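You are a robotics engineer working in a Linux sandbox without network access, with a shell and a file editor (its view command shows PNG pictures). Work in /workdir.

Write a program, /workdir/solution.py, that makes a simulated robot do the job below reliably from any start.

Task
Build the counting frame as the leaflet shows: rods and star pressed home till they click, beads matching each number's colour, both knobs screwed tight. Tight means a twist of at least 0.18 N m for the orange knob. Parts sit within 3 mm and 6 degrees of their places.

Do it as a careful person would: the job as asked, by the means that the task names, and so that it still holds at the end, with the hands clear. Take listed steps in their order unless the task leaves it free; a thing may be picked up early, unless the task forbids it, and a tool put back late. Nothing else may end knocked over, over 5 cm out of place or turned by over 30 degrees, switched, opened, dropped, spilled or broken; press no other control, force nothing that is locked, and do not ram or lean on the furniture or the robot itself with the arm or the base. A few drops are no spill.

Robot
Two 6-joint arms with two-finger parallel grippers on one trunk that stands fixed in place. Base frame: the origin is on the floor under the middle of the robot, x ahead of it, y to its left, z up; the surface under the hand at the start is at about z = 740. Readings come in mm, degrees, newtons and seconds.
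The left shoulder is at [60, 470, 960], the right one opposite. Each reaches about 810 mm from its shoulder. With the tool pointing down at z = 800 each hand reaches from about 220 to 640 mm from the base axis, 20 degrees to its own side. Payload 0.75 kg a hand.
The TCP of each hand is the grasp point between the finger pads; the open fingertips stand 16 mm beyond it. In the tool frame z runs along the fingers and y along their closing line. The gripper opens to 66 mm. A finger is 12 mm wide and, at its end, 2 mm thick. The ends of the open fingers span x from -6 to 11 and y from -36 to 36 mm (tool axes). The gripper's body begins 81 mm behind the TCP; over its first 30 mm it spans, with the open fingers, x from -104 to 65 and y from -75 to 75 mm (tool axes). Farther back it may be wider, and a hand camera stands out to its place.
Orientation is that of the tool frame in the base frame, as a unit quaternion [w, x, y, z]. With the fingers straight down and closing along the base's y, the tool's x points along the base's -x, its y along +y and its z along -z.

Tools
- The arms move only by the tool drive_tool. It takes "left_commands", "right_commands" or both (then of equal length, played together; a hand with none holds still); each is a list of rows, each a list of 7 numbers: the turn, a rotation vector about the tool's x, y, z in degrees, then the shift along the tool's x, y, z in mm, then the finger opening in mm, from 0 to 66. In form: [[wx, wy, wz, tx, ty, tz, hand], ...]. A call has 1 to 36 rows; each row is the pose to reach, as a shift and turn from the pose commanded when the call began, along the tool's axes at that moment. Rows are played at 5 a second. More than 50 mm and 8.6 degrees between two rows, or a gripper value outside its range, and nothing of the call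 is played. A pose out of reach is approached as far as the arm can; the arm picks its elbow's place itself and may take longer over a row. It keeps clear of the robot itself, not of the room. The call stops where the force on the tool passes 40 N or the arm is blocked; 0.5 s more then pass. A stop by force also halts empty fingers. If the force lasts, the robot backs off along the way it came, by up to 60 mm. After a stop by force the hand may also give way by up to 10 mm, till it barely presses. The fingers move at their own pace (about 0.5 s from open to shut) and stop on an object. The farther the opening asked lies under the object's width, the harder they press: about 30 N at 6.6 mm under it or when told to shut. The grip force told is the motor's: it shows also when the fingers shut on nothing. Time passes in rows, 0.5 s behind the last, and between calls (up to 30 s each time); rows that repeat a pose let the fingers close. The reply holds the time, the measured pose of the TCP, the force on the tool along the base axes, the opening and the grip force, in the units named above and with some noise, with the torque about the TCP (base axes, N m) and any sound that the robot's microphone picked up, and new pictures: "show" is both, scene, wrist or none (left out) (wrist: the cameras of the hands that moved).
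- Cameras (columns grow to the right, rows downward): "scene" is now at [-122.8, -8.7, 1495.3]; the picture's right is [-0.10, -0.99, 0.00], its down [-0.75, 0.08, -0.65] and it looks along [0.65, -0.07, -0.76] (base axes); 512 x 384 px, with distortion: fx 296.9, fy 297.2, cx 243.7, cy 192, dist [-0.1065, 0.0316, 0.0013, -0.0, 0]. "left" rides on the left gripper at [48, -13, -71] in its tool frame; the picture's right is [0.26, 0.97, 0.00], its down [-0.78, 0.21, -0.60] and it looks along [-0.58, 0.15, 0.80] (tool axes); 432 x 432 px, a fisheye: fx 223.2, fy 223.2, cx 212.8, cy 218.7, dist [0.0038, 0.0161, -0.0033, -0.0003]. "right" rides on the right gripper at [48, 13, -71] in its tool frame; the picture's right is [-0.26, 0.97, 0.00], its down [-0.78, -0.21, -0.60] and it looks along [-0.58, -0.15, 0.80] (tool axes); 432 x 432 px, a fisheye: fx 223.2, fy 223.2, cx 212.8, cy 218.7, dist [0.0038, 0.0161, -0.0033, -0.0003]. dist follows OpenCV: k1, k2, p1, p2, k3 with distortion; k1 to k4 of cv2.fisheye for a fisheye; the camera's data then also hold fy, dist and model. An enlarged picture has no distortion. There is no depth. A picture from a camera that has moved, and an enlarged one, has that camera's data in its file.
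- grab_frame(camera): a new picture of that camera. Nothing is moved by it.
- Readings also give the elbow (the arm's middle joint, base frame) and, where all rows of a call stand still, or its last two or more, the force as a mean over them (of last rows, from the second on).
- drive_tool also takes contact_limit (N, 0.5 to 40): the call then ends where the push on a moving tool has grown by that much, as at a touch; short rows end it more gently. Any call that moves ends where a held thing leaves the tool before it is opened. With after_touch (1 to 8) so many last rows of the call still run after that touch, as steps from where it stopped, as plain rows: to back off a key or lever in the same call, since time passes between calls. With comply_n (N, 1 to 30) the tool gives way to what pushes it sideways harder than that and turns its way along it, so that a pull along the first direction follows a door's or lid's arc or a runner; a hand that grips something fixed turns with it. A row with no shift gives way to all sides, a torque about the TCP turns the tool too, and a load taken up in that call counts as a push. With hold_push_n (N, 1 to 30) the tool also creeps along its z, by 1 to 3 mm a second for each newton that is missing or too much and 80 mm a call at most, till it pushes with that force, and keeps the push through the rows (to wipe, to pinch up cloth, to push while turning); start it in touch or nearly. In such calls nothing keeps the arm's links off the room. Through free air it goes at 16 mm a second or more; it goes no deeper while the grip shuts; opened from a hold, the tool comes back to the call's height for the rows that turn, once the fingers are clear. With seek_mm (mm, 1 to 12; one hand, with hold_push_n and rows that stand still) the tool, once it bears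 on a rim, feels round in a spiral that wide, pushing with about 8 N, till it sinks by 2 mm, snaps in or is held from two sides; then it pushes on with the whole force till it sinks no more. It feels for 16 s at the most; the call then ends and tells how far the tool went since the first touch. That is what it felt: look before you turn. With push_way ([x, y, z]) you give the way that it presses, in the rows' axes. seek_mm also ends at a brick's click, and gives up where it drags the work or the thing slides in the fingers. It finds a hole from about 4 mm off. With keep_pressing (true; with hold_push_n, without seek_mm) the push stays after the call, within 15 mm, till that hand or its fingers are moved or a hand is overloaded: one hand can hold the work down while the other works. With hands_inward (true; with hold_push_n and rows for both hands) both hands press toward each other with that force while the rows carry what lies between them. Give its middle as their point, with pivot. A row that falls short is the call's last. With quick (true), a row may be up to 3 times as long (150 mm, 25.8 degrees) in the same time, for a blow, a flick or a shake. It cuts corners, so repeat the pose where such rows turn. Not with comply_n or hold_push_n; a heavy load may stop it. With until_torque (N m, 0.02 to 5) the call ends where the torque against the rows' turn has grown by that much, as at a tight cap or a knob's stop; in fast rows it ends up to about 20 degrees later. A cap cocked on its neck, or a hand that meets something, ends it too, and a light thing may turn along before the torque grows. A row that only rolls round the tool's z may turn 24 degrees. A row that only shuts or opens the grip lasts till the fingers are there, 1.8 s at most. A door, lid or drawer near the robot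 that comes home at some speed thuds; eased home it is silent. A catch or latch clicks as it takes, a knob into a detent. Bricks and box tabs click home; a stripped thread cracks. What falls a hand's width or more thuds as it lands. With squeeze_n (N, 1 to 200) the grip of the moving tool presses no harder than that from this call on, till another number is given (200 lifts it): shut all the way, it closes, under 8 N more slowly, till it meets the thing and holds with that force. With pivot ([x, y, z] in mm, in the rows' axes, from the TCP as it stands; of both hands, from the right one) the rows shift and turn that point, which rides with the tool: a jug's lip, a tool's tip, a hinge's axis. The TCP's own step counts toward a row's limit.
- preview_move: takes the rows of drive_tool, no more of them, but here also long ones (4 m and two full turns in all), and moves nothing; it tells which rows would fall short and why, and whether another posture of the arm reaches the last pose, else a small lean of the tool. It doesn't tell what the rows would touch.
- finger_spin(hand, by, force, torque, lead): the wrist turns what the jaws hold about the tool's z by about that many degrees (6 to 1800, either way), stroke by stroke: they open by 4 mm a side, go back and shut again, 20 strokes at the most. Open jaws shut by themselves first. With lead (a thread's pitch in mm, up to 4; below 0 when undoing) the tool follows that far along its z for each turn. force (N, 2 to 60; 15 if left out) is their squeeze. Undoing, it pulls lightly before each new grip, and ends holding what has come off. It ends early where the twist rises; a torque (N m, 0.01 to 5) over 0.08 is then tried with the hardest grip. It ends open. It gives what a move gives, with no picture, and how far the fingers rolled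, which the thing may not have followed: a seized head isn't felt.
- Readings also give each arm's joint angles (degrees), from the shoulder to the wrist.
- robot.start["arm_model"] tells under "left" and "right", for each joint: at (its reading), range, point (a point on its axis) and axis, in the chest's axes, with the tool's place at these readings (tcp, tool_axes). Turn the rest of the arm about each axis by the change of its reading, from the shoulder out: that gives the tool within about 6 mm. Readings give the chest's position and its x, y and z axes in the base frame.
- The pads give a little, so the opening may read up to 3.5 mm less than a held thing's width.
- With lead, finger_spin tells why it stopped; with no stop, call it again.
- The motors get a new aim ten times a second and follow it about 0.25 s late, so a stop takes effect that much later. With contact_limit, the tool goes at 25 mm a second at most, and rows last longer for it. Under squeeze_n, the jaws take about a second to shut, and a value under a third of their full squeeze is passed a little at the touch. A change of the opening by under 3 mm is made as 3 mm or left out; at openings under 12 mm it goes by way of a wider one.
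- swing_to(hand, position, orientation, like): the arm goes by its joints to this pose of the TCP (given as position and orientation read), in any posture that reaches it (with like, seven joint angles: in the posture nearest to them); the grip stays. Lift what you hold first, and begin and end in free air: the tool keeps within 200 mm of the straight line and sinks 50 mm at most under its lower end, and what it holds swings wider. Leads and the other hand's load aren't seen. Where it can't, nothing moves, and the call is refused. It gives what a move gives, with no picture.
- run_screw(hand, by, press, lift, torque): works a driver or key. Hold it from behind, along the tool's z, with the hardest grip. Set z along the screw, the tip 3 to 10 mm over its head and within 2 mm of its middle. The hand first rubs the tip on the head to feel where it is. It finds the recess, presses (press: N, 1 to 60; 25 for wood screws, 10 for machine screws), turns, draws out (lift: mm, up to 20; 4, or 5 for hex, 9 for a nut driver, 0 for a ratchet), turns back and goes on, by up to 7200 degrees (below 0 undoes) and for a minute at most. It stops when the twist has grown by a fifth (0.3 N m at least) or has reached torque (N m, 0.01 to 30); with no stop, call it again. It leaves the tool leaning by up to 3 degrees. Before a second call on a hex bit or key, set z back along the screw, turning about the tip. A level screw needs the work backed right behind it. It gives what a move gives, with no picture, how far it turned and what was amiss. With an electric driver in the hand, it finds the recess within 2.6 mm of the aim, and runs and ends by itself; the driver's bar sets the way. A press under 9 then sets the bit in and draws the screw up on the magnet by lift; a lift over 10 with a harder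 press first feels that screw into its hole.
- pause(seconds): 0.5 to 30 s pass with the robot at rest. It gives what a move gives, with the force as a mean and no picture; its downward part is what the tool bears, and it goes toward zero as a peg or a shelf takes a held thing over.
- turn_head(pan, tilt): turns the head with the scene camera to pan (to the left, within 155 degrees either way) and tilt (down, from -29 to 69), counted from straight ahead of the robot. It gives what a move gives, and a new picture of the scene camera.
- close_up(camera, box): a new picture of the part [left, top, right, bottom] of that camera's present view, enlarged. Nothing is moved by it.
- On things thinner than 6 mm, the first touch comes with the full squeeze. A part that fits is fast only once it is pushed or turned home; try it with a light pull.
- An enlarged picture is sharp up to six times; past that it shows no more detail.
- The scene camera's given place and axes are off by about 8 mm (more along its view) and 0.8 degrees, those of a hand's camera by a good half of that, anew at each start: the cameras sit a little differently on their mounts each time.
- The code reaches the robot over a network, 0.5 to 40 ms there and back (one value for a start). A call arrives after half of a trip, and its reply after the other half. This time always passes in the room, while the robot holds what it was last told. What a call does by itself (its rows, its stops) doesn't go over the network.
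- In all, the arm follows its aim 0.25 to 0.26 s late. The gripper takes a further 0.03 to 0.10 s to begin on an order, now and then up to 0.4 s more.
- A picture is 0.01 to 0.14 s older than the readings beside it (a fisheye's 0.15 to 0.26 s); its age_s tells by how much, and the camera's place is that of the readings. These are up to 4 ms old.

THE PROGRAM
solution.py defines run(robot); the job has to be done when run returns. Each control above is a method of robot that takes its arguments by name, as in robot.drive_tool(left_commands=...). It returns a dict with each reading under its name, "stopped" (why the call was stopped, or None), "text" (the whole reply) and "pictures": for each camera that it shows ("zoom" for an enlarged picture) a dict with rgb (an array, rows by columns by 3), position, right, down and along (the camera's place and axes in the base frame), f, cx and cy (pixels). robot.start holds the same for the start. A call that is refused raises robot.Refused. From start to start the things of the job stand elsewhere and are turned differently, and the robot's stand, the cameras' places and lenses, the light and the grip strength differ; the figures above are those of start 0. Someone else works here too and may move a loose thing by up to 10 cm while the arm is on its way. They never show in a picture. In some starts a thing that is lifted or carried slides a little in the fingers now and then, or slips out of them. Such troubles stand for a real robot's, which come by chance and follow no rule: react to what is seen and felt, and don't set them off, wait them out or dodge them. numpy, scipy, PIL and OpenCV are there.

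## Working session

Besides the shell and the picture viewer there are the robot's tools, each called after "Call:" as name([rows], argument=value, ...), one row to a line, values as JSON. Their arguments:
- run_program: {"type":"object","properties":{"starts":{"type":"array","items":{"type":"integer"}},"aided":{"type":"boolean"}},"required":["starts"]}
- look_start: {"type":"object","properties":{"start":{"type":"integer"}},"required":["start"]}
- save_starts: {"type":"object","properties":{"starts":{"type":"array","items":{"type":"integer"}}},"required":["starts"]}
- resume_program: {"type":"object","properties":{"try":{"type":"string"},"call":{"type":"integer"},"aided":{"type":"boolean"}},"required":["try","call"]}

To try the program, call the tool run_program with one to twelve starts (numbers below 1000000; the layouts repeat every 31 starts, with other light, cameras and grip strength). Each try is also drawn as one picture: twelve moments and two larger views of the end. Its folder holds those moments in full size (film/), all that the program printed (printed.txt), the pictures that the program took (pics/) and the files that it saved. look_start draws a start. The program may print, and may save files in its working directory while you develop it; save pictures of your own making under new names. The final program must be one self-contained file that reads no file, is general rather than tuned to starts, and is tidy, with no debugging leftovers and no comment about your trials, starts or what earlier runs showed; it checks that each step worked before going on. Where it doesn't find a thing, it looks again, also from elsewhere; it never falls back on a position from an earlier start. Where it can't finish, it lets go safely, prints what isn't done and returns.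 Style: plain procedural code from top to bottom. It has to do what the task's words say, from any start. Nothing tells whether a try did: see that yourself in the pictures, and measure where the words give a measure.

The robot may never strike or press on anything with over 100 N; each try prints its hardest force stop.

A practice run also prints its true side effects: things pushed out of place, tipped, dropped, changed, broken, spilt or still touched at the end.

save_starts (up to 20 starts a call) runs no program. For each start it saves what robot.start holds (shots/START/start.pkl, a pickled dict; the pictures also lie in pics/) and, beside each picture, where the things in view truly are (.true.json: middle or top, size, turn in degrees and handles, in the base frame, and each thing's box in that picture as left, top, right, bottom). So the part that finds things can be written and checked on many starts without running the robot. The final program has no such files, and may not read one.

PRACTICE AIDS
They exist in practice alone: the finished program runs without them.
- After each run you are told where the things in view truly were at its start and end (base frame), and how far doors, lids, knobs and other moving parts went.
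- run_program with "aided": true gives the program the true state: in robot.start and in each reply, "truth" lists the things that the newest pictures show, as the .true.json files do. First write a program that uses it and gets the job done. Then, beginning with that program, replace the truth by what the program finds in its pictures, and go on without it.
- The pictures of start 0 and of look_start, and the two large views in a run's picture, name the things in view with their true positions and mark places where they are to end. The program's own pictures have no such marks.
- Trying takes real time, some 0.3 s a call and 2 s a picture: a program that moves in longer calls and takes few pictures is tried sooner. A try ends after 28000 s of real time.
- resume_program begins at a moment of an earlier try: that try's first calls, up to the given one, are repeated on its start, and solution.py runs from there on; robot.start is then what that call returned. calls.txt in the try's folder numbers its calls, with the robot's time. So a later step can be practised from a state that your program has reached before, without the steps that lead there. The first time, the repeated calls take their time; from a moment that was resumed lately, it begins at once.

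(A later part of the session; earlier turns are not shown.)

View /workdir/view/a.png

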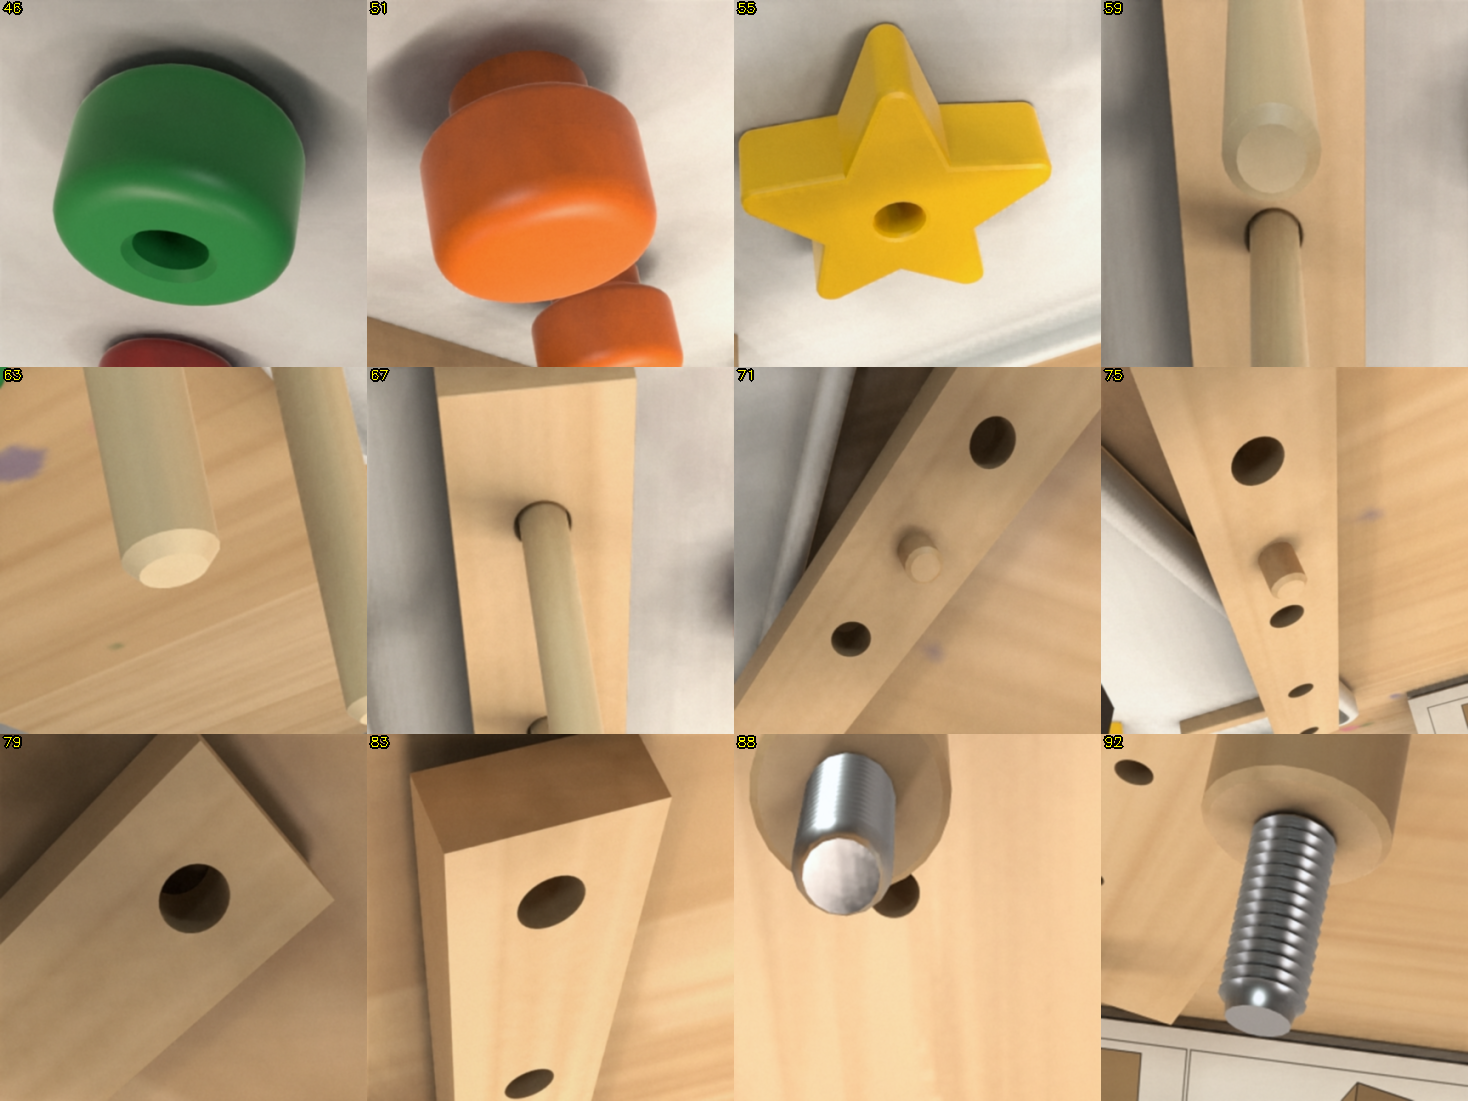

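```bash
cd /workdir; ls; cat build.sh; wc -l src/*.py exp/dev.py tools/dv.py; cat src/a_geometry.py
```

```text
build.sh
cal.pkl
core.py
exp
lib0.py
lv.py
mot0.py
pics
runs
shots
sight.pkl
solution.py
src
start0
strokes.pkl
tools
view
vis0.py
x0.pkl
#!/bin/bash
# build.sh [exp-file]: concatenates src into solution.py (and core.py for offline use)
cd /workdir; cat src/[a-y]_*.py > core.py
if [ -n "$1" ]; then cat core.py exp/dev.py "$@" > solution.py; else cat core.py src/z_run.py > solution.py; fi
  163 src/a_geometry.py
  118 src/b_motion.py
  193 src/c_vision.py
   79 src/d_base.py
  135 src/e_calibration.py
   28 exp/dev.py
   41 tools/dv.py
  757 total
"""Builds the counting frame of the leaflet with two soft arms that are guided by their cameras.

Lengths are in mm and angles in degrees. A pose is a 4 x 4 matrix in the robot's base frame; a step
is six numbers: a shift and a rotation vector along the base axes.
"""
import itertools
from types import SimpleNamespace as Record

import cv2
import numpy as np
from scipy.optimize import least_squares
from scipy.spatial.transform import Rotation

TABLE = 740.0
UP = np.array([0.0, 0.0, 1.0])


class Stuck(Exception):
    """A step of the job can't be finished."""


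# ---------------------------------------------------------------- geometry

def unit(vectors):
    vectors = np.asarray(vectors, float)
    return vectors / (np.linalg.norm(vectors, axis=-1, keepdims=True) + 1e-12)


def length(vectors):
    return np.linalg.norm(vectors, axis=-1)


def wrap(angle, period=360.0):
    return (angle + period / 2) % period - period / 2


def bearing(vector):
    return np.degrees(np.arctan2(vector[1], vector[0]))


def level(angle):
    """The level unit vector with this bearing."""
    return np.array([np.cos(np.radians(angle)), np.sin(np.radians(angle)), 0.0])


def turn(vector):
    return cv2.Rodrigues(np.radians(np.asarray(vector, float)))[0]


def turn_of(axes):
    return np.degrees(Rotation.from_matrix(axes[..., :3, :3]).as_rotvec())


def frame(position, axes=None, yaw=0.0):
    pose = np.eye(4)
    pose[:3, :3] = turn(UP * yaw) if axes is None else axes
    pose[:3, 3] = position
    return pose


def inverse(pose):
    return np.linalg.inv(pose)


def carry(pose, points):
    return np.asarray(points, float) @ pose[:3, :3].T + pose[:3, 3]


def shifted(pose, shift):
    return frame(pose[:3, 3] + shift, pose[:3, :3])


def stepped(pose, step):
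    return frame(pose[:3, 3] + step[:3], turn(step[3:]) @ pose[:3, :3])


def step_between(start, end):
    spin = end[..., :3, :3] @ np.swapaxes(start[..., :3, :3], -1, -2)
    return np.concatenate([end[..., :3, 3] - start[..., :3, 3], turn_of(spin)], -1)


def yaw_of(pose):
    return bearing(pose[:3, 0])


def tool_axes(heading, tilt=0.0, roll=0.0):
    """Fingers down, then tilted outward along the heading, then rolled about themselves."""
    return turn(UP * heading) @ turn([0, 180 - tilt, 0]) @ turn(UP * roll)


# ---------------------------------------------------------------- the arms' kinematics

UPPER_ARM, FOREARM, HAND = np.array([60.0, 0.0, 300.0]), 300.0, 200.0
JOINT_AXES = (2, 1, 1, 2, 1, 2)
JOINT_RANGE = np.array([[-170, 170], [-100, 66], [26, 168], [-110, 110], [18, 118], [-168, 168]])
USUAL_JOINTS = np.array([0.0, 30.0, 70.0, 0.0, 70.0, 0.0])


def links(arm, joints):
    """The frames of the six joints and of the tool; the joints may be a stack of postures."""
    angles = np.radians(joints)
    offsets = (arm.shoulder, 0, UPPER_ARM, UP * FOREARM, 0, 0, UP * HAND)
    frames = []
    for index, offset in enumerate(offsets):
        link = np.broadcast_to(np.eye(4), angles.shape[:-1] + (4, 4)).copy()
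        link[..., :3, 3] = offset
        if index < 6:
            a, b = (JOINT_AXES[index] + 1) % 3, (JOINT_AXES[index] + 2) % 3
            link[..., a, a] = link[..., b, b] = np.cos(angles[..., index])
            link[..., b, a] = np.sin(angles[..., index])
            link[..., a, b] = -link[..., b, a]
        frames.append(frames[-1] @ link if frames else link)
    return frames


def forward(arm, joints):
    return links(arm, joints)[-1]


def backward(arm, pose):
    """The joints for a pose with the elbow up; a pose that is too far gives a stretched arm."""
    wrist = pose[:3, 3] - pose[:3, 2] * HAND - arm.shoulder
    upper, crook = length(UPPER_ARM), np.arctan2(UPPER_ARM[0], UPPER_ARM[2])
    bend = np.arccos(np.clip((wrist @ wrist - upper ** 2 - FOREARM ** 2) / (2 * upper * FOREARM), -1, 1))
    lean = np.arctan2(length(wrist[:2]), wrist[2]) - np.arctan2(FOREARM * np.sin(bend), upper + FOREARM * np.cos(bend))
    rest = (turn(UP * bearing(wrist)) @ turn([0, np.degrees(lean + bend), 0])).T @ pose[:3, :3]
    return np.degrees([np.arctan2(wrist[1], wrist[0]), lean - crook, bend + crook, np.arctan2(rest[1, 2], rest[0, 2]),
                       np.arccos(np.clip(rest[2, 2], -1, 1)), np.arctan2(rest[2, 1], -rest[2, 0])])


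def jacobian(arm, joints, point):
    """The step of a point that rides with the tool, for one degree of each joint."""
    frames = links(arm, joints)
    axes = np.array([frames[index][:3, axis] for index, axis in enumerate(JOINT_AXES)])
    levers = point - np.array([link[:3, 3] for link in frames[:6]])
    return np.vstack([np.radians(np.cross(axes, levers)).T, axes.T])


def joint_errors(joints, error):
    """True minus read joint angles: an offset, a part that grows with the angle, and sag."""
    lean = np.radians(np.cumsum(joints[..., [1, 2, 4]], -1))
    wrong = error[:6] + error[6:12] * np.radians(joints - USUAL_JOINTS)
    wrong[..., [1, 2, 4]] += error[12:15] * (np.sin(lean) - [0.5, 1.0, 0.0])
    return wrong


def true_tool(arm, joints):
    return forward(arm, joints + joint_errors(joints, arm.error))


def joints_for(arm, pose):
    """The joint readings at which the tool truly has this pose."""
    true = backward(arm, pose)
    return true - joint_errors(true - joint_errors(true, arm.error), arm.error)


def room_of(joints):
    """How many degrees the joints stay within their range; below 0 they are out of it."""
    return min(np.min(joints - JOINT_RANGE[:, 0]), np.min(JOINT_RANGE[:, 1] - joints))


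def room_in_joints(arm, pose):
    return room_of(joints_for(arm, pose))
```

```bash
cd /workdir; cat src/b_motion.py src/c_vision.py
```

```text
# ---------------------------------------------------------------- moving

CAMERA_PLACE = np.array([48.0, 13.0, -71.0])
OPEN, SHUT = 66.0, 0.0
STIFFNESS = np.array([2.5, 4.0, 5.5, 1.2, 2.3, 0.6])


def read_pose(reply, side):
    w, x, y, z = reply[side + '_orientation']
    return frame(reply[side + '_position'], Rotation.from_quat([x, y, z, w]).as_matrix())


def picture_pose(picture):
    axes = np.array([picture['right'], picture['down'], picture['along']], float).T
    return frame(picture['position'], Rotation.from_matrix(axes).as_matrix())


def new_arm(robot, side):
    start, sign = robot.start, 1 if side == 'left' else -1
    tool, camera = read_pose(start, side), picture_pose(start['pictures'][side])
    mount = frame(CAMERA_PLACE * [1, -sign, 1], tool[:3, :3].T @ camera[:3, :3])
    shoulder = np.add(start['chest position'], start['arm_model'][side]['point'][1]).round()
    arm = Record(robot=robot, side=side, sign=sign, shoulder=shoulder, mount=mount, error=np.zeros(21),
                 bias=tool[:3, 3] - (camera @ inverse(mount))[:3, 3], lens=start['pictures'][side],
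                 balance=None, command=tool, opening=OPEN)
    note(arm, start)
    return arm


def note(arm, reply):
    """Keeps what a reply tells about the arm."""
    arm.reply = reply
    arm.joints = backward(arm, shifted(read_pose(reply, arm.side), -arm.bias))
    arm.tool = true_tool(arm, arm.joints)
    arm.width = reply[arm.side + '_opening']
    arm.force = np.array(reply[arm.side + '_ft_force'])


def droop(arm, joints):
    """How far each joint hangs under its command, and how far friction holds it back either way."""
    frames = links(arm, joints)
    reach = length(0.7 * frames[4][:2, 3] + 0.3 * frames[6][:2, 3] - arm.shoulder[:2])
    hang = np.array([0.0, 0.0033 * reach - 0.13, 0.33, 0.0, 0.05, 0.0])
    return hang, np.array([0.15, 0.4 + 0.52 * hang[1], 0.42, 0.2, 0.28, 0.15])


def play(arm, commands, opening=None, **options):
    """Commands these joint postures, one a row, with rows put in where a step is too long."""
    arm.opening = arm.opening if opening is None else opening
    if arm.command is None:
        swing(arm, arm.tool)
    poses = [arm.command]
    for joints in commands:
        last = poses[-1]
        step = step_between(last, forward(arm, joints))
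        count = int(max(length(step[:3]) / 48, length(step[3:]) / 8.3)) + 1
        poses += [stepped(last, step * (index + 1) / count) for index in range(count)]
    for first in range(1, len(poses), 36):
        moves = [inverse(arm.command) @ pose for pose in poses[first:first + 36]]
        rows = [[*map(float, turn_of(move)), *map(float, move[:3, 3]), float(arm.opening)] for move in moves]
        reply = arm.robot.drive_tool(**{arm.side + '_commands': rows}, **options)
        note(arm, reply)
        if reply['stopped']:
            arm.command = forward(arm, arm.joints)
            return reply['stopped']
        if 'out of reach' in reply['text']:
            arm.command = None
            return 'out of reach'
        arm.command = poses[first + len(moves) - 1]
    return None


def rest_command(arm, joints):
    """The command under which the arm stays at these joints without straining."""
    return joints - droop(arm, joints)[0]


def follow(arm, path, opening=None, **options):
    """Moves through these joint postures, with each joint led by its friction."""
    commands, last = [], arm.joints
    for joints in path:
        hang, friction = droop(arm, joints)
        commands.append(joints - hang + friction * np.clip((joints - last) / 0.1, -1, 1))
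        last = joints
    return play(arm, commands + [commands[-1], rest_command(arm, last)], opening, **options)


def line(arm, *poses, speed=25.0, opening=None, **options):
    """Moves the tool straight from pose to pose, by this many mm a row."""
    path, last = [], arm.tool
    for pose in poses:
        step = step_between(last, pose)
        count = int(max(length(step[:3]) / speed, length(step[3:]) / 6.0)) + 1
        path += [joints_for(arm, stepped(last, step * (index + 1) / count)) for index in range(count)]
        last = pose
    if min(room_of(joints) for joints in path) < min(room_of(arm.joints) - 2, -6):
        raise Stuck(f'the {arm.side} hand has no straight way to its goal')
    return follow(arm, path, opening, **options)


def swing(arm, pose):
    """Goes to a pose by the joints, in free air."""
    joints = rest_command(arm, joints_for(arm, pose))
    arm.command = forward(arm, joints)
    x, y, z, w = Rotation.from_matrix(arm.command[:3, :3]).as_quat()
    like = np.insert(joints * [-arm.sign, 1, 1, -arm.sign, 1, -arm.sign], 2, 0.0)
    note(arm, arm.robot.swing_to(hand=arm.side, position=arm.command[:3, 3].tolist(),
                                 orientation=[float(w), float(x), float(y), float(z)], like=like.tolist()))


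def wait(arm, seconds=0.6):
    note(arm, arm.robot.pause(seconds=seconds))


def park(arm):
    swing(arm, frame([250, arm.sign * 430, TABLE + 320], tool_axes(0)))


# ---------------------------------------------------------------- pictures

WOOD_TINT = np.array([1.0, 0.81, 0.60])
PAINTS = {'purple': (256, 322, 0.28), 'blue': (195, 256, 0.33), 'red': (338, 370, 0.52), 'green': (80, 178, 0.27),
          'orange': (10, 29, 0.72), 'yellow': (36, 60, 0.68)}


def camera_pose(job, camera):
    """Where a camera truly is."""
    if camera is job.scene:
        return camera.given @ stepped(np.eye(4), camera.error)
    return camera.tool @ stepped(camera.mount, camera.error[15:])


def look(job, camera, points, margin=0.0):
    """An enlarged picture that takes in these points and a margin in mm round them."""
    lens, local = camera.lens, carry(inverse(camera_pose(job, camera)), np.reshape(points, (-1, 3)))
    radius = np.minimum(np.arctan2(length(local[:, :2]), local[:, 2]), 1.0)
    if lens.get('model') != 'fisheye':
        radius = np.tan(radius) * (1 + lens.get('dist', [0])[0] * np.tan(radius) ** 2 * 0.8)
    pixels = unit(local[:, :2]) * radius[:, None] * lens['f'] + [lens['cx'], lens['cy']]
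    border = (margin / length(local) * lens['f'])[:, None]
    size = np.array(lens['rgb'].shape[1::-1])
    low = np.clip((pixels - border).min(0), 0, size - 24)
    high = np.clip((pixels + border).max(0), low + 24, size)
    picture = job.robot.close_up(camera=camera.side, box=[*map(int, low), *map(int, high)])['pictures']['zoom']
    joints = None
    if camera is not job.scene:
        camera.joints = joints = backward(camera, picture_pose(picture) @ inverse(camera.mount))
        camera.tool = true_tool(camera, joints)
    return new_view(camera, picture['rgb'], picture['f'], [picture['cx'], picture['cy']], camera_pose(job, camera), joints)


def new_view(camera, rgb, focal, centre, pose, joints):
    image = cv2.GaussianBlur(rgb.astype(np.float32), (0, 0), 0.7)
    if camera.balance is None:
        camera.balance = colour_balance(image)
    return Record(camera=camera, image=image * camera.balance, focal=focal, centre=np.array(centre), pose=pose, joints=joints)


def colour_balance(image):
    """The gains that give the wood in a picture its usual tint."""
    hue, saturation, value = np.moveaxis(cv2.cvtColor(image / 255, cv2.COLOR_RGB2HSV), -1, 0)
    wood = image[(hue > 12) & (hue < 75) & (saturation > 0.15) & (value > 0.3) & (value < 0.98)]
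    if len(wood) < 1000:
        return np.ones(3, np.float32)
    gains = WOOD_TINT / np.median(wood / wood[:, :1], 0)
    return (gains / gains.mean()).astype(np.float32)


def painted(colours, paint):
    """Which of these colours are of this paint."""
    hue, saturation, value = np.moveaxis(cv2.cvtColor(np.ascontiguousarray(colours / 255), cv2.COLOR_RGB2HSV), -1, 0)
    low, high, least = PAINTS[paint]
    return ((hue - low) % 360 < high - low) & (saturation > least) & (saturation * value > (0.3 if least > 0.6 else 0.08))


def project(view, points):
    local = carry(inverse(view.pose), points)
    return local[..., :2] / np.maximum(local[..., 2:], 1.0) * view.focal + view.centre


def in_picture(view, pixels, border=2):
    return np.all((pixels > border) & (pixels < np.array(view.image.shape[1::-1]) - 1 - border), -1)


def sample(image, pixels):
    pixels = pixels.astype(np.float32)
    return cv2.remap(image, pixels[..., 0], pixels[..., 1], cv2.INTER_LINEAR, borderMode=cv2.BORDER_REPLICATE)


def on_level(view, pixels, height):
    """Where the rays through these pixels meet a level plane."""
    flat = (np.reshape(pixels, (-1, 2)) - view.centre) / view.focal
    rays = np.c_[flat, np.ones(len(flat))] @ view.pose[:3, :3].T
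    return view.pose[:3, 3] + rays * ((height - view.pose[2, 3]) / np.minimum(rays[:, 2], -1e-3))[:, None]


def patches(view, mask, height, least, most):
    """The middles, on a level plane, of the patches of a mask that show so many square mm to the camera."""
    _, _, stats, middles = cv2.connectedComponentsWithStats(mask.astype(np.uint8))
    places = on_level(view, middles[1:], height)
    local = carry(inverse(view.pose), places)
    area = stats[1:, 4] * (local[:, 2] / view.focal) ** 2 * local[:, 2] / length(local)
    return places[(area > least) & (area < most)]


# ---------------------------------------------------------------- fitting shapes to pictures
# A shape is a function of the eye's place in the thing's own frame. It gives the outlines seen from
# there as (points, tangents, kind), running counter-clockwise. The kind is a paint, 'hole' or 'wood'.

def ring(middle, radius, count=16):
    angles = np.arange(count) * 2 * np.pi / count
    spokes = np.c_[np.cos(angles), np.sin(angles), np.zeros(count)]
    return middle + radius * spokes, np.cross(UP, spokes)


def lathe(profile, middle=(0.0, 0.0, 0.0)):
    """Points on the body that a profile of (radius, height) sweeps out round an upright axis."""
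    return np.vstack([ring(np.add(middle, UP * height), radius, 48)[0] for radius, height in profile])


def silhouette(cloud, eye, count=60):
    """The outline of a convex body."""
    toward = unit(eye - cloud.mean(0))
    across = unit(np.cross(toward, [0.31, 0.57, 0.11]))
    flat = (cloud - eye) @ np.c_[across, np.cross(toward, across)] / ((eye - cloud) @ toward)[:, None] * 100
    order = cv2.convexHull(flat.astype(np.float32), returnPoints=False)[:, 0]
    order = np.append(order, order[0])
    run = np.append(0, np.cumsum(length(np.diff(flat[order], axis=0))))
    marks = (np.arange(count) + 0.5) * run[-1] / count
    side = np.searchsorted(run, marks) - 1
    sides = np.diff(cloud[order], axis=0)[side]
    return cloud[order][side] + sides * ((marks - run[side]) / np.diff(run)[side])[:, None], unit(sides)


def flanks(foot, radius, heights, eye):
    """The two straight outlines of an upright cylinder."""
    away = (eye - foot) * [1, 1, 0]
    near = min(radius / length(away), 1.0)
    sides = [foot + radius * (near * unit(away) + way * np.sqrt(1 - near ** 2) * np.cross(UP, unit(away))) for way in (1, -1)]
    points = np.vstack([side + np.outer(heights, UP) for side in sides])
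    return points, np.repeat([UP, -UP], len(heights), 0)


def find_edges(view, points, tangents, kind, reach):
    """Seeks the edge across each outline point. Gives the outward normals, how far out the edges lie,
    which were found, which are in the picture, and the size of a pixel there."""
    rays = points - view.pose[:3, 3]
    normals = unit(np.cross(rays, tangents))
    pixel = np.maximum(rays @ view.pose[:3, 2], 1.0) / view.focal
    stride = max(reach, 2.5 * np.median(pixel)) / 12
    gap = int(np.clip(np.ceil(1.2 * np.median(pixel) / stride), 1, 6))
    skirt = 2 * gap + 1
    offsets = np.arange(-12 - skirt, 13 + skirt) * stride
    across = points[:, None] + offsets[:, None] * normals[:, None]
    smear = tangents * np.maximum(pixel, 0.6 if kind == 'wood' else 0.0)[:, None]
    colours = sum(sample(view.image, project(view, across + way * smear[:, None])) for way in (-1, 0, 1)) / 3
    inner, outer = colours[:, :25], colours[:, -25:]
    rise = colours[:, skirt + gap:skirt + gap + 25] - colours[:, skirt - gap:skirt - gap + 25]
    strength = length(rise)
    if kind in PAINTS:
        fitting = painted(inner, kind) & ~painted(outer, kind)
    elif kind == 'hole':
        fitting = inner.sum(-1) < 0.62 * outer.sum(-1)
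    else:
        fitting = (inner.sum(-1) > 150) & (inner[..., 0] > 1.12 * inner[..., 2])
    peak = (strength[:, 1:-1] >= strength[:, :-2]) & (strength[:, 1:-1] >= strength[:, 2:]) & fitting[:, 1:-1]
    score = np.sqrt(strength[:, 1:-1]) * peak * np.exp(-0.5 * (np.arange(-11, 12) / 11) ** 2)
    best, each = score.argmax(1) + 1, np.arange(len(points))
    before, top, after = (strength[each, best + way] for way in (-1, 0, 1))
    found = peak[each, best - 1] & (top > (5 if kind == 'wood' else 12))
    distance = (best - 12 + 0.5 * (before - after) / np.minimum(before - 2 * top + after, -1e-6)) * stride
    shown = in_picture(view, project(view, points), 4)
    return normals, np.where(found, distance, 0.0), found & shown, shown, pixel


def new_part(shape, pose, spread):
    """A thing to be fitted: its shape, its expected pose and how far it may be from that."""
    return Record(shape=shape, pose=pose, spread=np.array(spread, float), support=0.0, count=0)


def gather_edges(view, part, reach):
    """Points on the edges found for a part, with their normals and weights, and how many were sought."""
    rows, sought = [], 0
    for points, tangents, kind in part.shape(carry(inverse(part.pose), view.pose[:3, 3])):
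        points = carry(part.pose, points)
        normals, distance, found, shown, pixel = find_edges(view, points, tangents @ part.pose[:3, :3].T, kind, reach)
        noise = np.hypot(0.12, 0.4 * pixel) * (1.5 if kind == 'wood' else 1.0)
        rows.append(np.c_[points, normals, distance, noise][found])
        sought += shown.sum()
    return np.vstack(rows), sought


def fit(views, part, reaches=(4.0, 2.0, 1.0)):
    """Moves a part till its outlines lie on the edges in the views, and notes how well they do."""
    expected, prior = part.pose, np.diag(part.spread ** -2.0)
    for reach in reaches:
        gathered = [gather_edges(view, part, reach) for view in views]
        edges = np.vstack([rows for rows, _ in gathered])
        normals, distance, noise = edges[:, 3:6], edges[:, 6], edges[:, 7]
        slopes = np.c_[normals, np.radians(np.cross(edges[:, :3] - part.pose[:3, 3], normals))]
        pull, step = prior @ step_between(part.pose, expected), np.zeros(6)
        for tolerance in np.geomspace(reach, reach / 8, 6):
            weights = 1 / (1 + ((distance - slopes @ step) / np.maximum(tolerance, 1.5 * noise)) ** 2) ** 2 / (2 * noise) ** 2
            part.certainty = slopes.T @ (slopes * weights[:, None])
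            step = np.linalg.solve(part.certainty + prior, slopes.T @ (weights * distance) + pull)
        part.pose = stepped(part.pose, step)
    part.count = int(np.sum(np.abs(distance - slopes @ step) < 2.5 * noise))
    part.support = part.count / max(sum(sought for _, sought in gathered), 1)
    return part
```

```bash
cd /workdir; cat src/d_base.py src/e_calibration.py exp/dev.py tools/dv.py
```

```text
# ---------------------------------------------------------------- the base
# Its frame lies in the middle of its top, with x from digit 1 to digit 4 and y toward the back.

BASE_HEIGHT, BASE_HALF = 30.0, np.array([145.0, 60.0, 0.0])
COLOURS = ('purple', 'blue', 'red', 'green')
HOLES = np.array([[along, 18.0, 0.0] for along in (-75, -25, 25, 75)])
POSTS = np.array([[along, 18.0, 0.0] for along in (-122, 122)])
DIGIT_STROKES = (
    [[(-7, 8.9), (0.4, 14.9), (0.3, -15)], [(-7, -15), (7.7, -15)]],
    [[(-8.2, 9.5), (-6.2, 12.6), (-3.4, 14.3), (0.2, 15), (3.8, 14), (7, 11.3), (8.3, 7.4), (8.1, 4.1), (6.5, 1.2),
      (-9.1, -15), (8.4, -15.1)]],
    [[(-7.2, 11.4), (-4.6, 13.9), (0, 15), (3.6, 14.2), (7, 11.6), (8.2, 6.9), (6.7, 3.8), (4.3, 1.7), (0.9, 0.5), (-2.1, 0.6)],
     [(0.4, 0.7), (4.4, -0.4), (7.8, -3.4), (8.8, -8.4), (6.9, -12), (3.9, -14.3), (-1.1, -15.2), (-5.1, -13.9), (-7.9, -11.3)]],
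    [[(4.6, -14.9), (4.7, 14.8), (-10.4, -6.2), (9.9, -6.2)]])


def distance_to_segments(points, starts, ends):
    """The distance of each point from the nearest of these line segments."""
    spans, offsets = ends - starts, points[..., None, :] - starts
    share = np.clip(np.sum(offsets * spans, -1) / np.maximum(np.sum(spans * spans, -1), 1e-9), 0, 1)
    return length(offsets - share[..., None] * spans).min(-1)


def stroke_outline(strokes, middle, radius=2.69):
    """The outline of a digit that is drawn with a round pen."""
    starts = np.array([[*point, 0.0] for stroke in strokes for point in stroke[:-1]]) + middle
    ends = np.array([[*point, 0.0] for stroke in strokes for point in stroke[1:]]) + middle
    pieces = [ring(corner, radius, 7) for corner in np.unique(np.vstack([starts, ends]), axis=0)]
    for start, end in [*zip(starts, ends), *zip(ends, starts)]:
        count, way = max(round(length(end - start) / 2.5), 1), unit(end - start)
        points = start + np.outer((np.arange(count) + 0.5) / count, end - start) + radius * np.cross(way, UP)
        pieces.append((points, np.tile(way, (count, 1))))
    points, tangents = map(np.vstack, zip(*pieces))
    outside = distance_to_segments(points + 0.8 * np.cross(tangents, UP), starts, ends) > radius + 0.79
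    return points[outside], tangents[outside]


DIGITS = [(*stroke_outline(strokes, hole - [0, 50, 0]), colour) for strokes, hole, colour in zip(DIGIT_STROKES, HOLES, COLOURS)]
DIGIT_MIDDLES = np.array([points.mean(0) for points, _, _ in DIGITS])
BASE_FACE = np.array([[along, across, 0.0] for along in (-88, 88) for across in (-52, 25)])


def base_shape(empty_holes):
    holes = [(*map(np.vstack, zip(*[ring(hole, 4.18) for hole in HOLES[empty_holes]])), 'hole')] if empty_holes else []
    return lambda eye: DIGITS + holes


def base_guesses(view, height):
    """Poses of the base at which patches of the digits' paints stand in a row, the best first."""
    spots = [patches(view, painted(view.image, colour), height, 40, 520) for colour in COLOURS]
    guesses = []
    for first, second in itertools.combinations(range(4), 2):
        model = DIGIT_MIDDLES[second] - DIGIT_MIDDLES[first]
        for one, other in itertools.product(spots[first], spots[second]):
            scale = length(other - one) / length(model)
            if not 0.75 < scale < 1.33:
                continue
            axes = turn(UP * (bearing(other - one) - bearing(model)))
            places = one + scale * (DIGIT_MIDDLES - DIGIT_MIDDLES[first]) @ axes.T
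            misses = np.array([min(length(found - place), default=99) for found, place in zip(spots, places)])
            if np.sum(misses < 9) >= 3:
                middle = view.pose[:3, 3] + (places.mean(0) - view.pose[:3, 3]) / scale
                guesses.append((np.minimum(misses, 9).sum(), frame(middle - axes @ DIGIT_MIDDLES.mean(0), axes)))
    return [pose for _, pose in sorted(guesses, key=lambda guess: guess[0])]


def base_in_view(job, view, expected=None):
    """The base as fitted in a view, or None. It is sought where expected, then by its digits."""
    shape, best = base_shape(job.empty_holes), None
    guesses = base_guesses(view, job.table + BASE_HEIGHT)[:4]
    for guess in guesses if expected is None else [expected] + guesses:
        part = fit([view], new_part(shape, guess, [10, 10, 10, 4, 4, 4]), (6, 4, 3, 2, 1, 1))
        if part.support > 0.45 and part.count > 70 and (best is None or part.count > best.count):
            best = part
            if part.support > 0.7:
                break
    return best


# ---------------------------------------------------------------- calibration
# Every view of the base tells where a camera truly was. From these follow the errors of the joints
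# and of the cameras' mounts. A new placement begins whenever the base may have moved.

ARM_SPREAD = np.array([0.8] * 3 + [2.5] * 3 + [0.25] * 9 + [3.5, 3.5, 5.0, 0.3, 0.3, 0.3])
SCENE_SPREAD = np.array([8.0, 8.0, 16.0, 0.8, 0.8, 0.8])


def add_sighting(job, view, base):
    doubt = np.linalg.inv(base.certainty + 1e-3 * np.eye(6)) + np.diag([0.2] * 3 + [0.04] * 3) ** 2
    if view.joints is not None:
        slack = 0.07 * jacobian(view.camera, view.joints, base.pose[:3, 3])
        doubt += slack @ slack.T
    job.sightings.append(Record(camera=view.camera, joints=view.joints, seen=inverse(view.pose) @ base.pose,
                                weight=np.linalg.inv(np.linalg.cholesky(doubt)), placement=len(job.placements) - 1))


def calibration_misfits(values, job):
    """How badly the sightings agree, given the cameras' errors, the table's height and the placements."""
    placements = np.array([frame([x, y, values[48] + BASE_HEIGHT], yaw=yaw) for x, y, yaw in values[49:].reshape(-1, 3)])
    misfits = []
    for camera, error in zip((job.left, job.right, job.scene), np.split(values[:48], [21, 42])):
        own = [sighting for sighting in job.sightings if sighting.camera is camera]
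        if not own:
            continue
        if camera is job.scene:
            eyes = camera.given @ stepped(np.eye(4), error)
        else:
            joints = np.array([sighting.joints for sighting in own])
            eyes = forward(camera, joints + joint_errors(joints, error)) @ stepped(camera.mount, error[15:])
        steps = step_between(placements[[sighting.placement for sighting in own]], eyes @ np.array([sighting.seen for sighting in own]))
        misfits.append(np.einsum('nij,nj->ni', np.array([sighting.weight for sighting in own]), steps))
    prior = np.r_[values[:48] / np.r_[ARM_SPREAD, ARM_SPREAD, SCENE_SPREAD], (values[48] - TABLE) / 1.0]
    return np.r_[np.vstack(misfits).ravel(), prior]


def calibrate(job):
    """Fits the errors to all sightings, and tells how many times its expected size the misfit is."""
    values = np.r_[job.left.error, job.right.error, job.scene.error, job.table, np.ravel(job.placements)]
    result = least_squares(calibration_misfits, values, args=(job,), method='lm', ftol=1e-5)
    values = result.x
    job.left.error, job.right.error, job.scene.error = np.split(values[:48], [21, 42])
    job.table, job.placements = values[48], list(values[49:].reshape(-1, 3))
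    x, y, yaw = job.placements[-1]
    job.base = frame([x, y, job.table + BASE_HEIGHT], yaw=yaw)
    for arm in (job.left, job.right):
        arm.tool = true_tool(arm, arm.joints)
    return np.sqrt(np.sum(result.fun ** 2) / (6 * len(job.sightings)))


def viewing_pose(arm, target, distance, swivel=0.0, tilt=20.0, roll=0.0):
    """A pose from which the hand's camera sees the target past its fingertips, or None."""
    heading = bearing(target - arm.shoulder) + swivel * arm.sign
    for more in range(0, 25, 3):
        axes = tool_axes(heading, tilt + more, roll * arm.sign)
        pose = frame(target - axes @ (unit([-0.15, 0.04 * arm.sign, 1]) * distance + arm.mount[:3, 3]), axes)
        pose[2, 3] = max(pose[2, 3], TABLE + 210)
        if room_in_joints(arm, pose) > 4:
            return pose
    return None


def base_from_head(job):
    """Finds the base with the head's camera. Gives the close view and the fit, or None."""
    regions = [[[x, y + across, job.table] for x in (near, near + 330) for across in (-220, 220)]
               for near, y in ((370, 0), (190, 0), (300, -200), (300, 200))]
    for region in ([carry(job.base, BASE_FACE * 1.3)] if job.base is not None else []) + regions:
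        base = base_in_view(job, look(job, job.scene, region))
        if base and base.pose[0, 3] < 700:
            view = look(job, job.scene, carry(base.pose, BASE_FACE), 8)
            base = base_in_view(job, view, base.pose)
            if base:
                return view, base
    return None


def new_placement(job):
    """Notes where the base stands now, as the head's camera sees it."""
    found = base_from_head(job)
    if found is None:
        park(job.left)
        park(job.right)
        found = base_from_head(job)
    if found is None:
        raise Stuck('the base is not to be seen')
    view, base = found
    job.placements.append(np.array([*base.pose[:2, 3], yaw_of(base.pose)]))
    job.base = frame([*base.pose[:2, 3], job.table + BASE_HEIGHT], yaw=yaw_of(base.pose))
    add_sighting(job, view, base)


def sight_base(job, arm, stations):
    """Views the base from these stations of a hand's camera, and tells how many showed it."""
    face, count = carry(job.base, BASE_FACE), 0
    for station in stations:
        pose = viewing_pose(arm, face.mean(0), *station)
        if pose is None:
            continue
        swing(arm, pose)
        wait(arm)
        view = look(job, arm, face, 12 if arm.error.any() else 45)
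        base = base_in_view(job, view)
        if base:
            add_sighting(job, view, base)
            count += 1
    return count


def learn_errors(job):
    """Calibrates both arms and all cameras on the base where it stands."""
    stations = ((330, 0, 15, 0), (320, 40, 25, 75), (470, 25, 35, -60), (480, -10, 35, 40), (330, -45, 25, -75), (300, -15, 5, 60))
    for _ in range(3):
        job.sightings, job.placements = [], []
        new_placement(job)
        counts = []
        for arm in (job.left, job.right):
            counts.append(sight_base(job, arm, stations))
            park(arm)
        if min(counts) >= 4 and calibrate(job) < 2.5:
            return
        job.left.error, job.right.error, job.scene.error, job.table = np.zeros(21), np.zeros(21), np.zeros(6), TABLE
    raise Stuck('the cameras could not be calibrated on the base')


def new_job(robot):
    """Parks the arms, so that the head's camera sees the whole table, and sets up the records."""
    job = Record(robot=robot, left=new_arm(robot, 'left'), right=new_arm(robot, 'right'), table=TABLE, base=None,
                 empty_holes=[0, 1, 2, 3])
    park(job.left)
    park(job.right)
    picture = robot.turn_head(pan=0, tilt=50)['pictures']['scene']
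    job.scene = Record(side='scene', lens=picture, given=picture_pose(picture), error=np.zeros(6), balance=None)
    return job


import pickle, time, os, traceback
np.set_printoptions(precision=2, suppress=True, linewidth=200)
LOG = open('log.txt', 'w')
DEV = Record(calls=0, clock=0, views=0)
def log(*a): print(f'[{DEV.calls} {DEV.clock:.0f}s]', *[round(x, 2) if isinstance(x, float) else x for x in a], file=LOG, flush=True)
class Spy:
    def __init__(self, robot): self.robot, self.start, self.Refused = robot, robot.start, robot.Refused
    def __getattr__(self, name):
        def call(**kw):
            r = getattr(self.robot, name)(**kw); DEV.calls += 1; DEV.clock = r.get('clock', DEV.clock); DEV.last = r
            extra = [l for l in r['text'].split('\n') if l and not l.startswith(('left_', 'right_', 'chest', 'head', 'clock', 'left j', 'right j', 'picture'))]
            if extra and name != 'close_up': log('  *', name, ' | '.join(extra)[:400])
            return r
        return call
def checkpoint(job, name):
    rb = job.robot; job.robot = job.left.robot = job.right.robot = None
    pickle.dump((job, DEV.calls), open(f'ck_{name}.pkl', 'wb')); job.robot = job.left.robot = job.right.robot = rb; log('CHECKPOINT', name)
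def restore(robot, path):
    job, DEV.calls = pickle.load(open(path, 'rb')); job.robot = job.left.robot = job.right.robot = robot; return job
_look = look
def look(job, camera, points, margin=0.0):
    v = _look(job, camera, points, margin); DEV.views += 1; v.number = DEV.calls
    os.makedirs('v', exist_ok=True)
    pickle.dump(dict(png=cv2.imencode('.png', np.clip(v.image, 0, 255).astype(np.uint8))[1], side=camera.side, focal=v.focal, centre=v.centre, pose=v.pose, joints=v.joints,
                     tool=getattr(camera, 'tool', None), base=job.base), open(f'v/{DEV.calls}.pkl', 'wb'))
    return v
import pickle, cv2, numpy as np
from core import *
np.set_printoptions(precision=2,suppress=True,linewidth=200)
def montage(ims,cols,out='view/a.png',sc=1.0,tags=None):
    H=max(i.shape[0] for i in ims); W=max(i.shape[1] for i in ims); t=[]
    for k,i in enumerate(ims):
        c=np.zeros((H,W,3),np.uint8); c[:i.shape[0],:i.shape[1]]=np.clip(i,0,255)
        if sc!=1: c=cv2.resize(c,None,fx=sc,fy=sc,interpolation=cv2.INTER_CUBIC if sc>1 else cv2.INTER_AREA)
        if tags: cv2.putText(c,str(tags[k]),(3,12),0,0.45,(0,0,0),3); cv2.putText(c,str(tags[k]),(3,12),0,0.45,(255,255,0),1)
        t.append(c)
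    while len(t)%cols: t.append(np.zeros_like(t[0]))
    cv2.imwrite(out,np.vstack([np.hstack(t[i:i+cols]) for i in range(0,len(t),cols)])[:,:,::-1])
S14=(3,7,8,10,12,14,16,17)
def d14(s): return pickle.load(open(f'runs/014_start{s}/d.pkl','rb'))
def overlay(view,parts,sc=1):
    im=np.clip(view.image,0,255).astype(np.uint8)
    if sc!=1: im=cv2.resize(im,None,fx=sc,fy=sc,interpolation=cv2.INTER_CUBIC)
    for part in parts:
        if part is None: continue
        for P,T,k in part.shape(carry(inverse(part.pose),view.pose[:3,3])):
            P=carry(part.pose,P); n,d,f,sh,px=find_edges(view,P,T@part.pose[:3,:3].T,k,1.0)
            for uv,g in zip((project(view,P)+.5)*sc-.5,f&(abs(d)<2.5*np.hypot(.12,.4*px))):
                if abs(uv).max()<3000: cv2.circle(im,tuple(np.round(uv*16).astype(int)),12,(0,255,255) if g else (255,0,255),-1,cv2.LINE_AA,4)
    return im
def job14(s):
    D=d14(s); job=Record(table=740.,empty_holes=[0,1,2,3],scene=Record(side='scene',balance=None,error=np.zeros(6),given=picture_pose(D['scene']),lens=D['scene']))
    for h in('left','right'): setattr(job,h,Record(side=h,balance=None,error=np.zeros(21),**D[h]))
    V=D['views']; V=[V[1],V[0]]+V[2:]
    views=[new_view(getattr(job,v['tag'] if v['tag'] in('left','right') else 'scene'),v['raw'],v['focal'],v['centre'],v['pose'],v['joints']) for v in V]
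    T=D['truth'][0]+(D['truth'][1] or [])
    return job,views,T
def labels(view):
    im=np.clip(view.image*0.4,0,255).astype(np.uint8)
    for k,c in dict(purple=(200,0,255),blue=(0,80,255),red=(255,0,0),green=(0,255,0),orange=(255,140,0),yellow=(255,255,0)).items(): im[painted(view.image,k)]=c
    return im
def lv(run,n):
    d=pickle.load(open(f'runs/{run}/v/{n}.pkl','rb')); d['image']=cv2.imdecode(d.pop('png'),1).astype(np.float32); return Record(number=n,**d)
def lvs(run):
    import os
    return sorted(int(f[:-4]) for f in os.listdir(f'runs/{run}/v'))
def ck(run,name): return pickle.load(open(f'runs/{run}/ck_{name}.pkl','rb'))[0]
```

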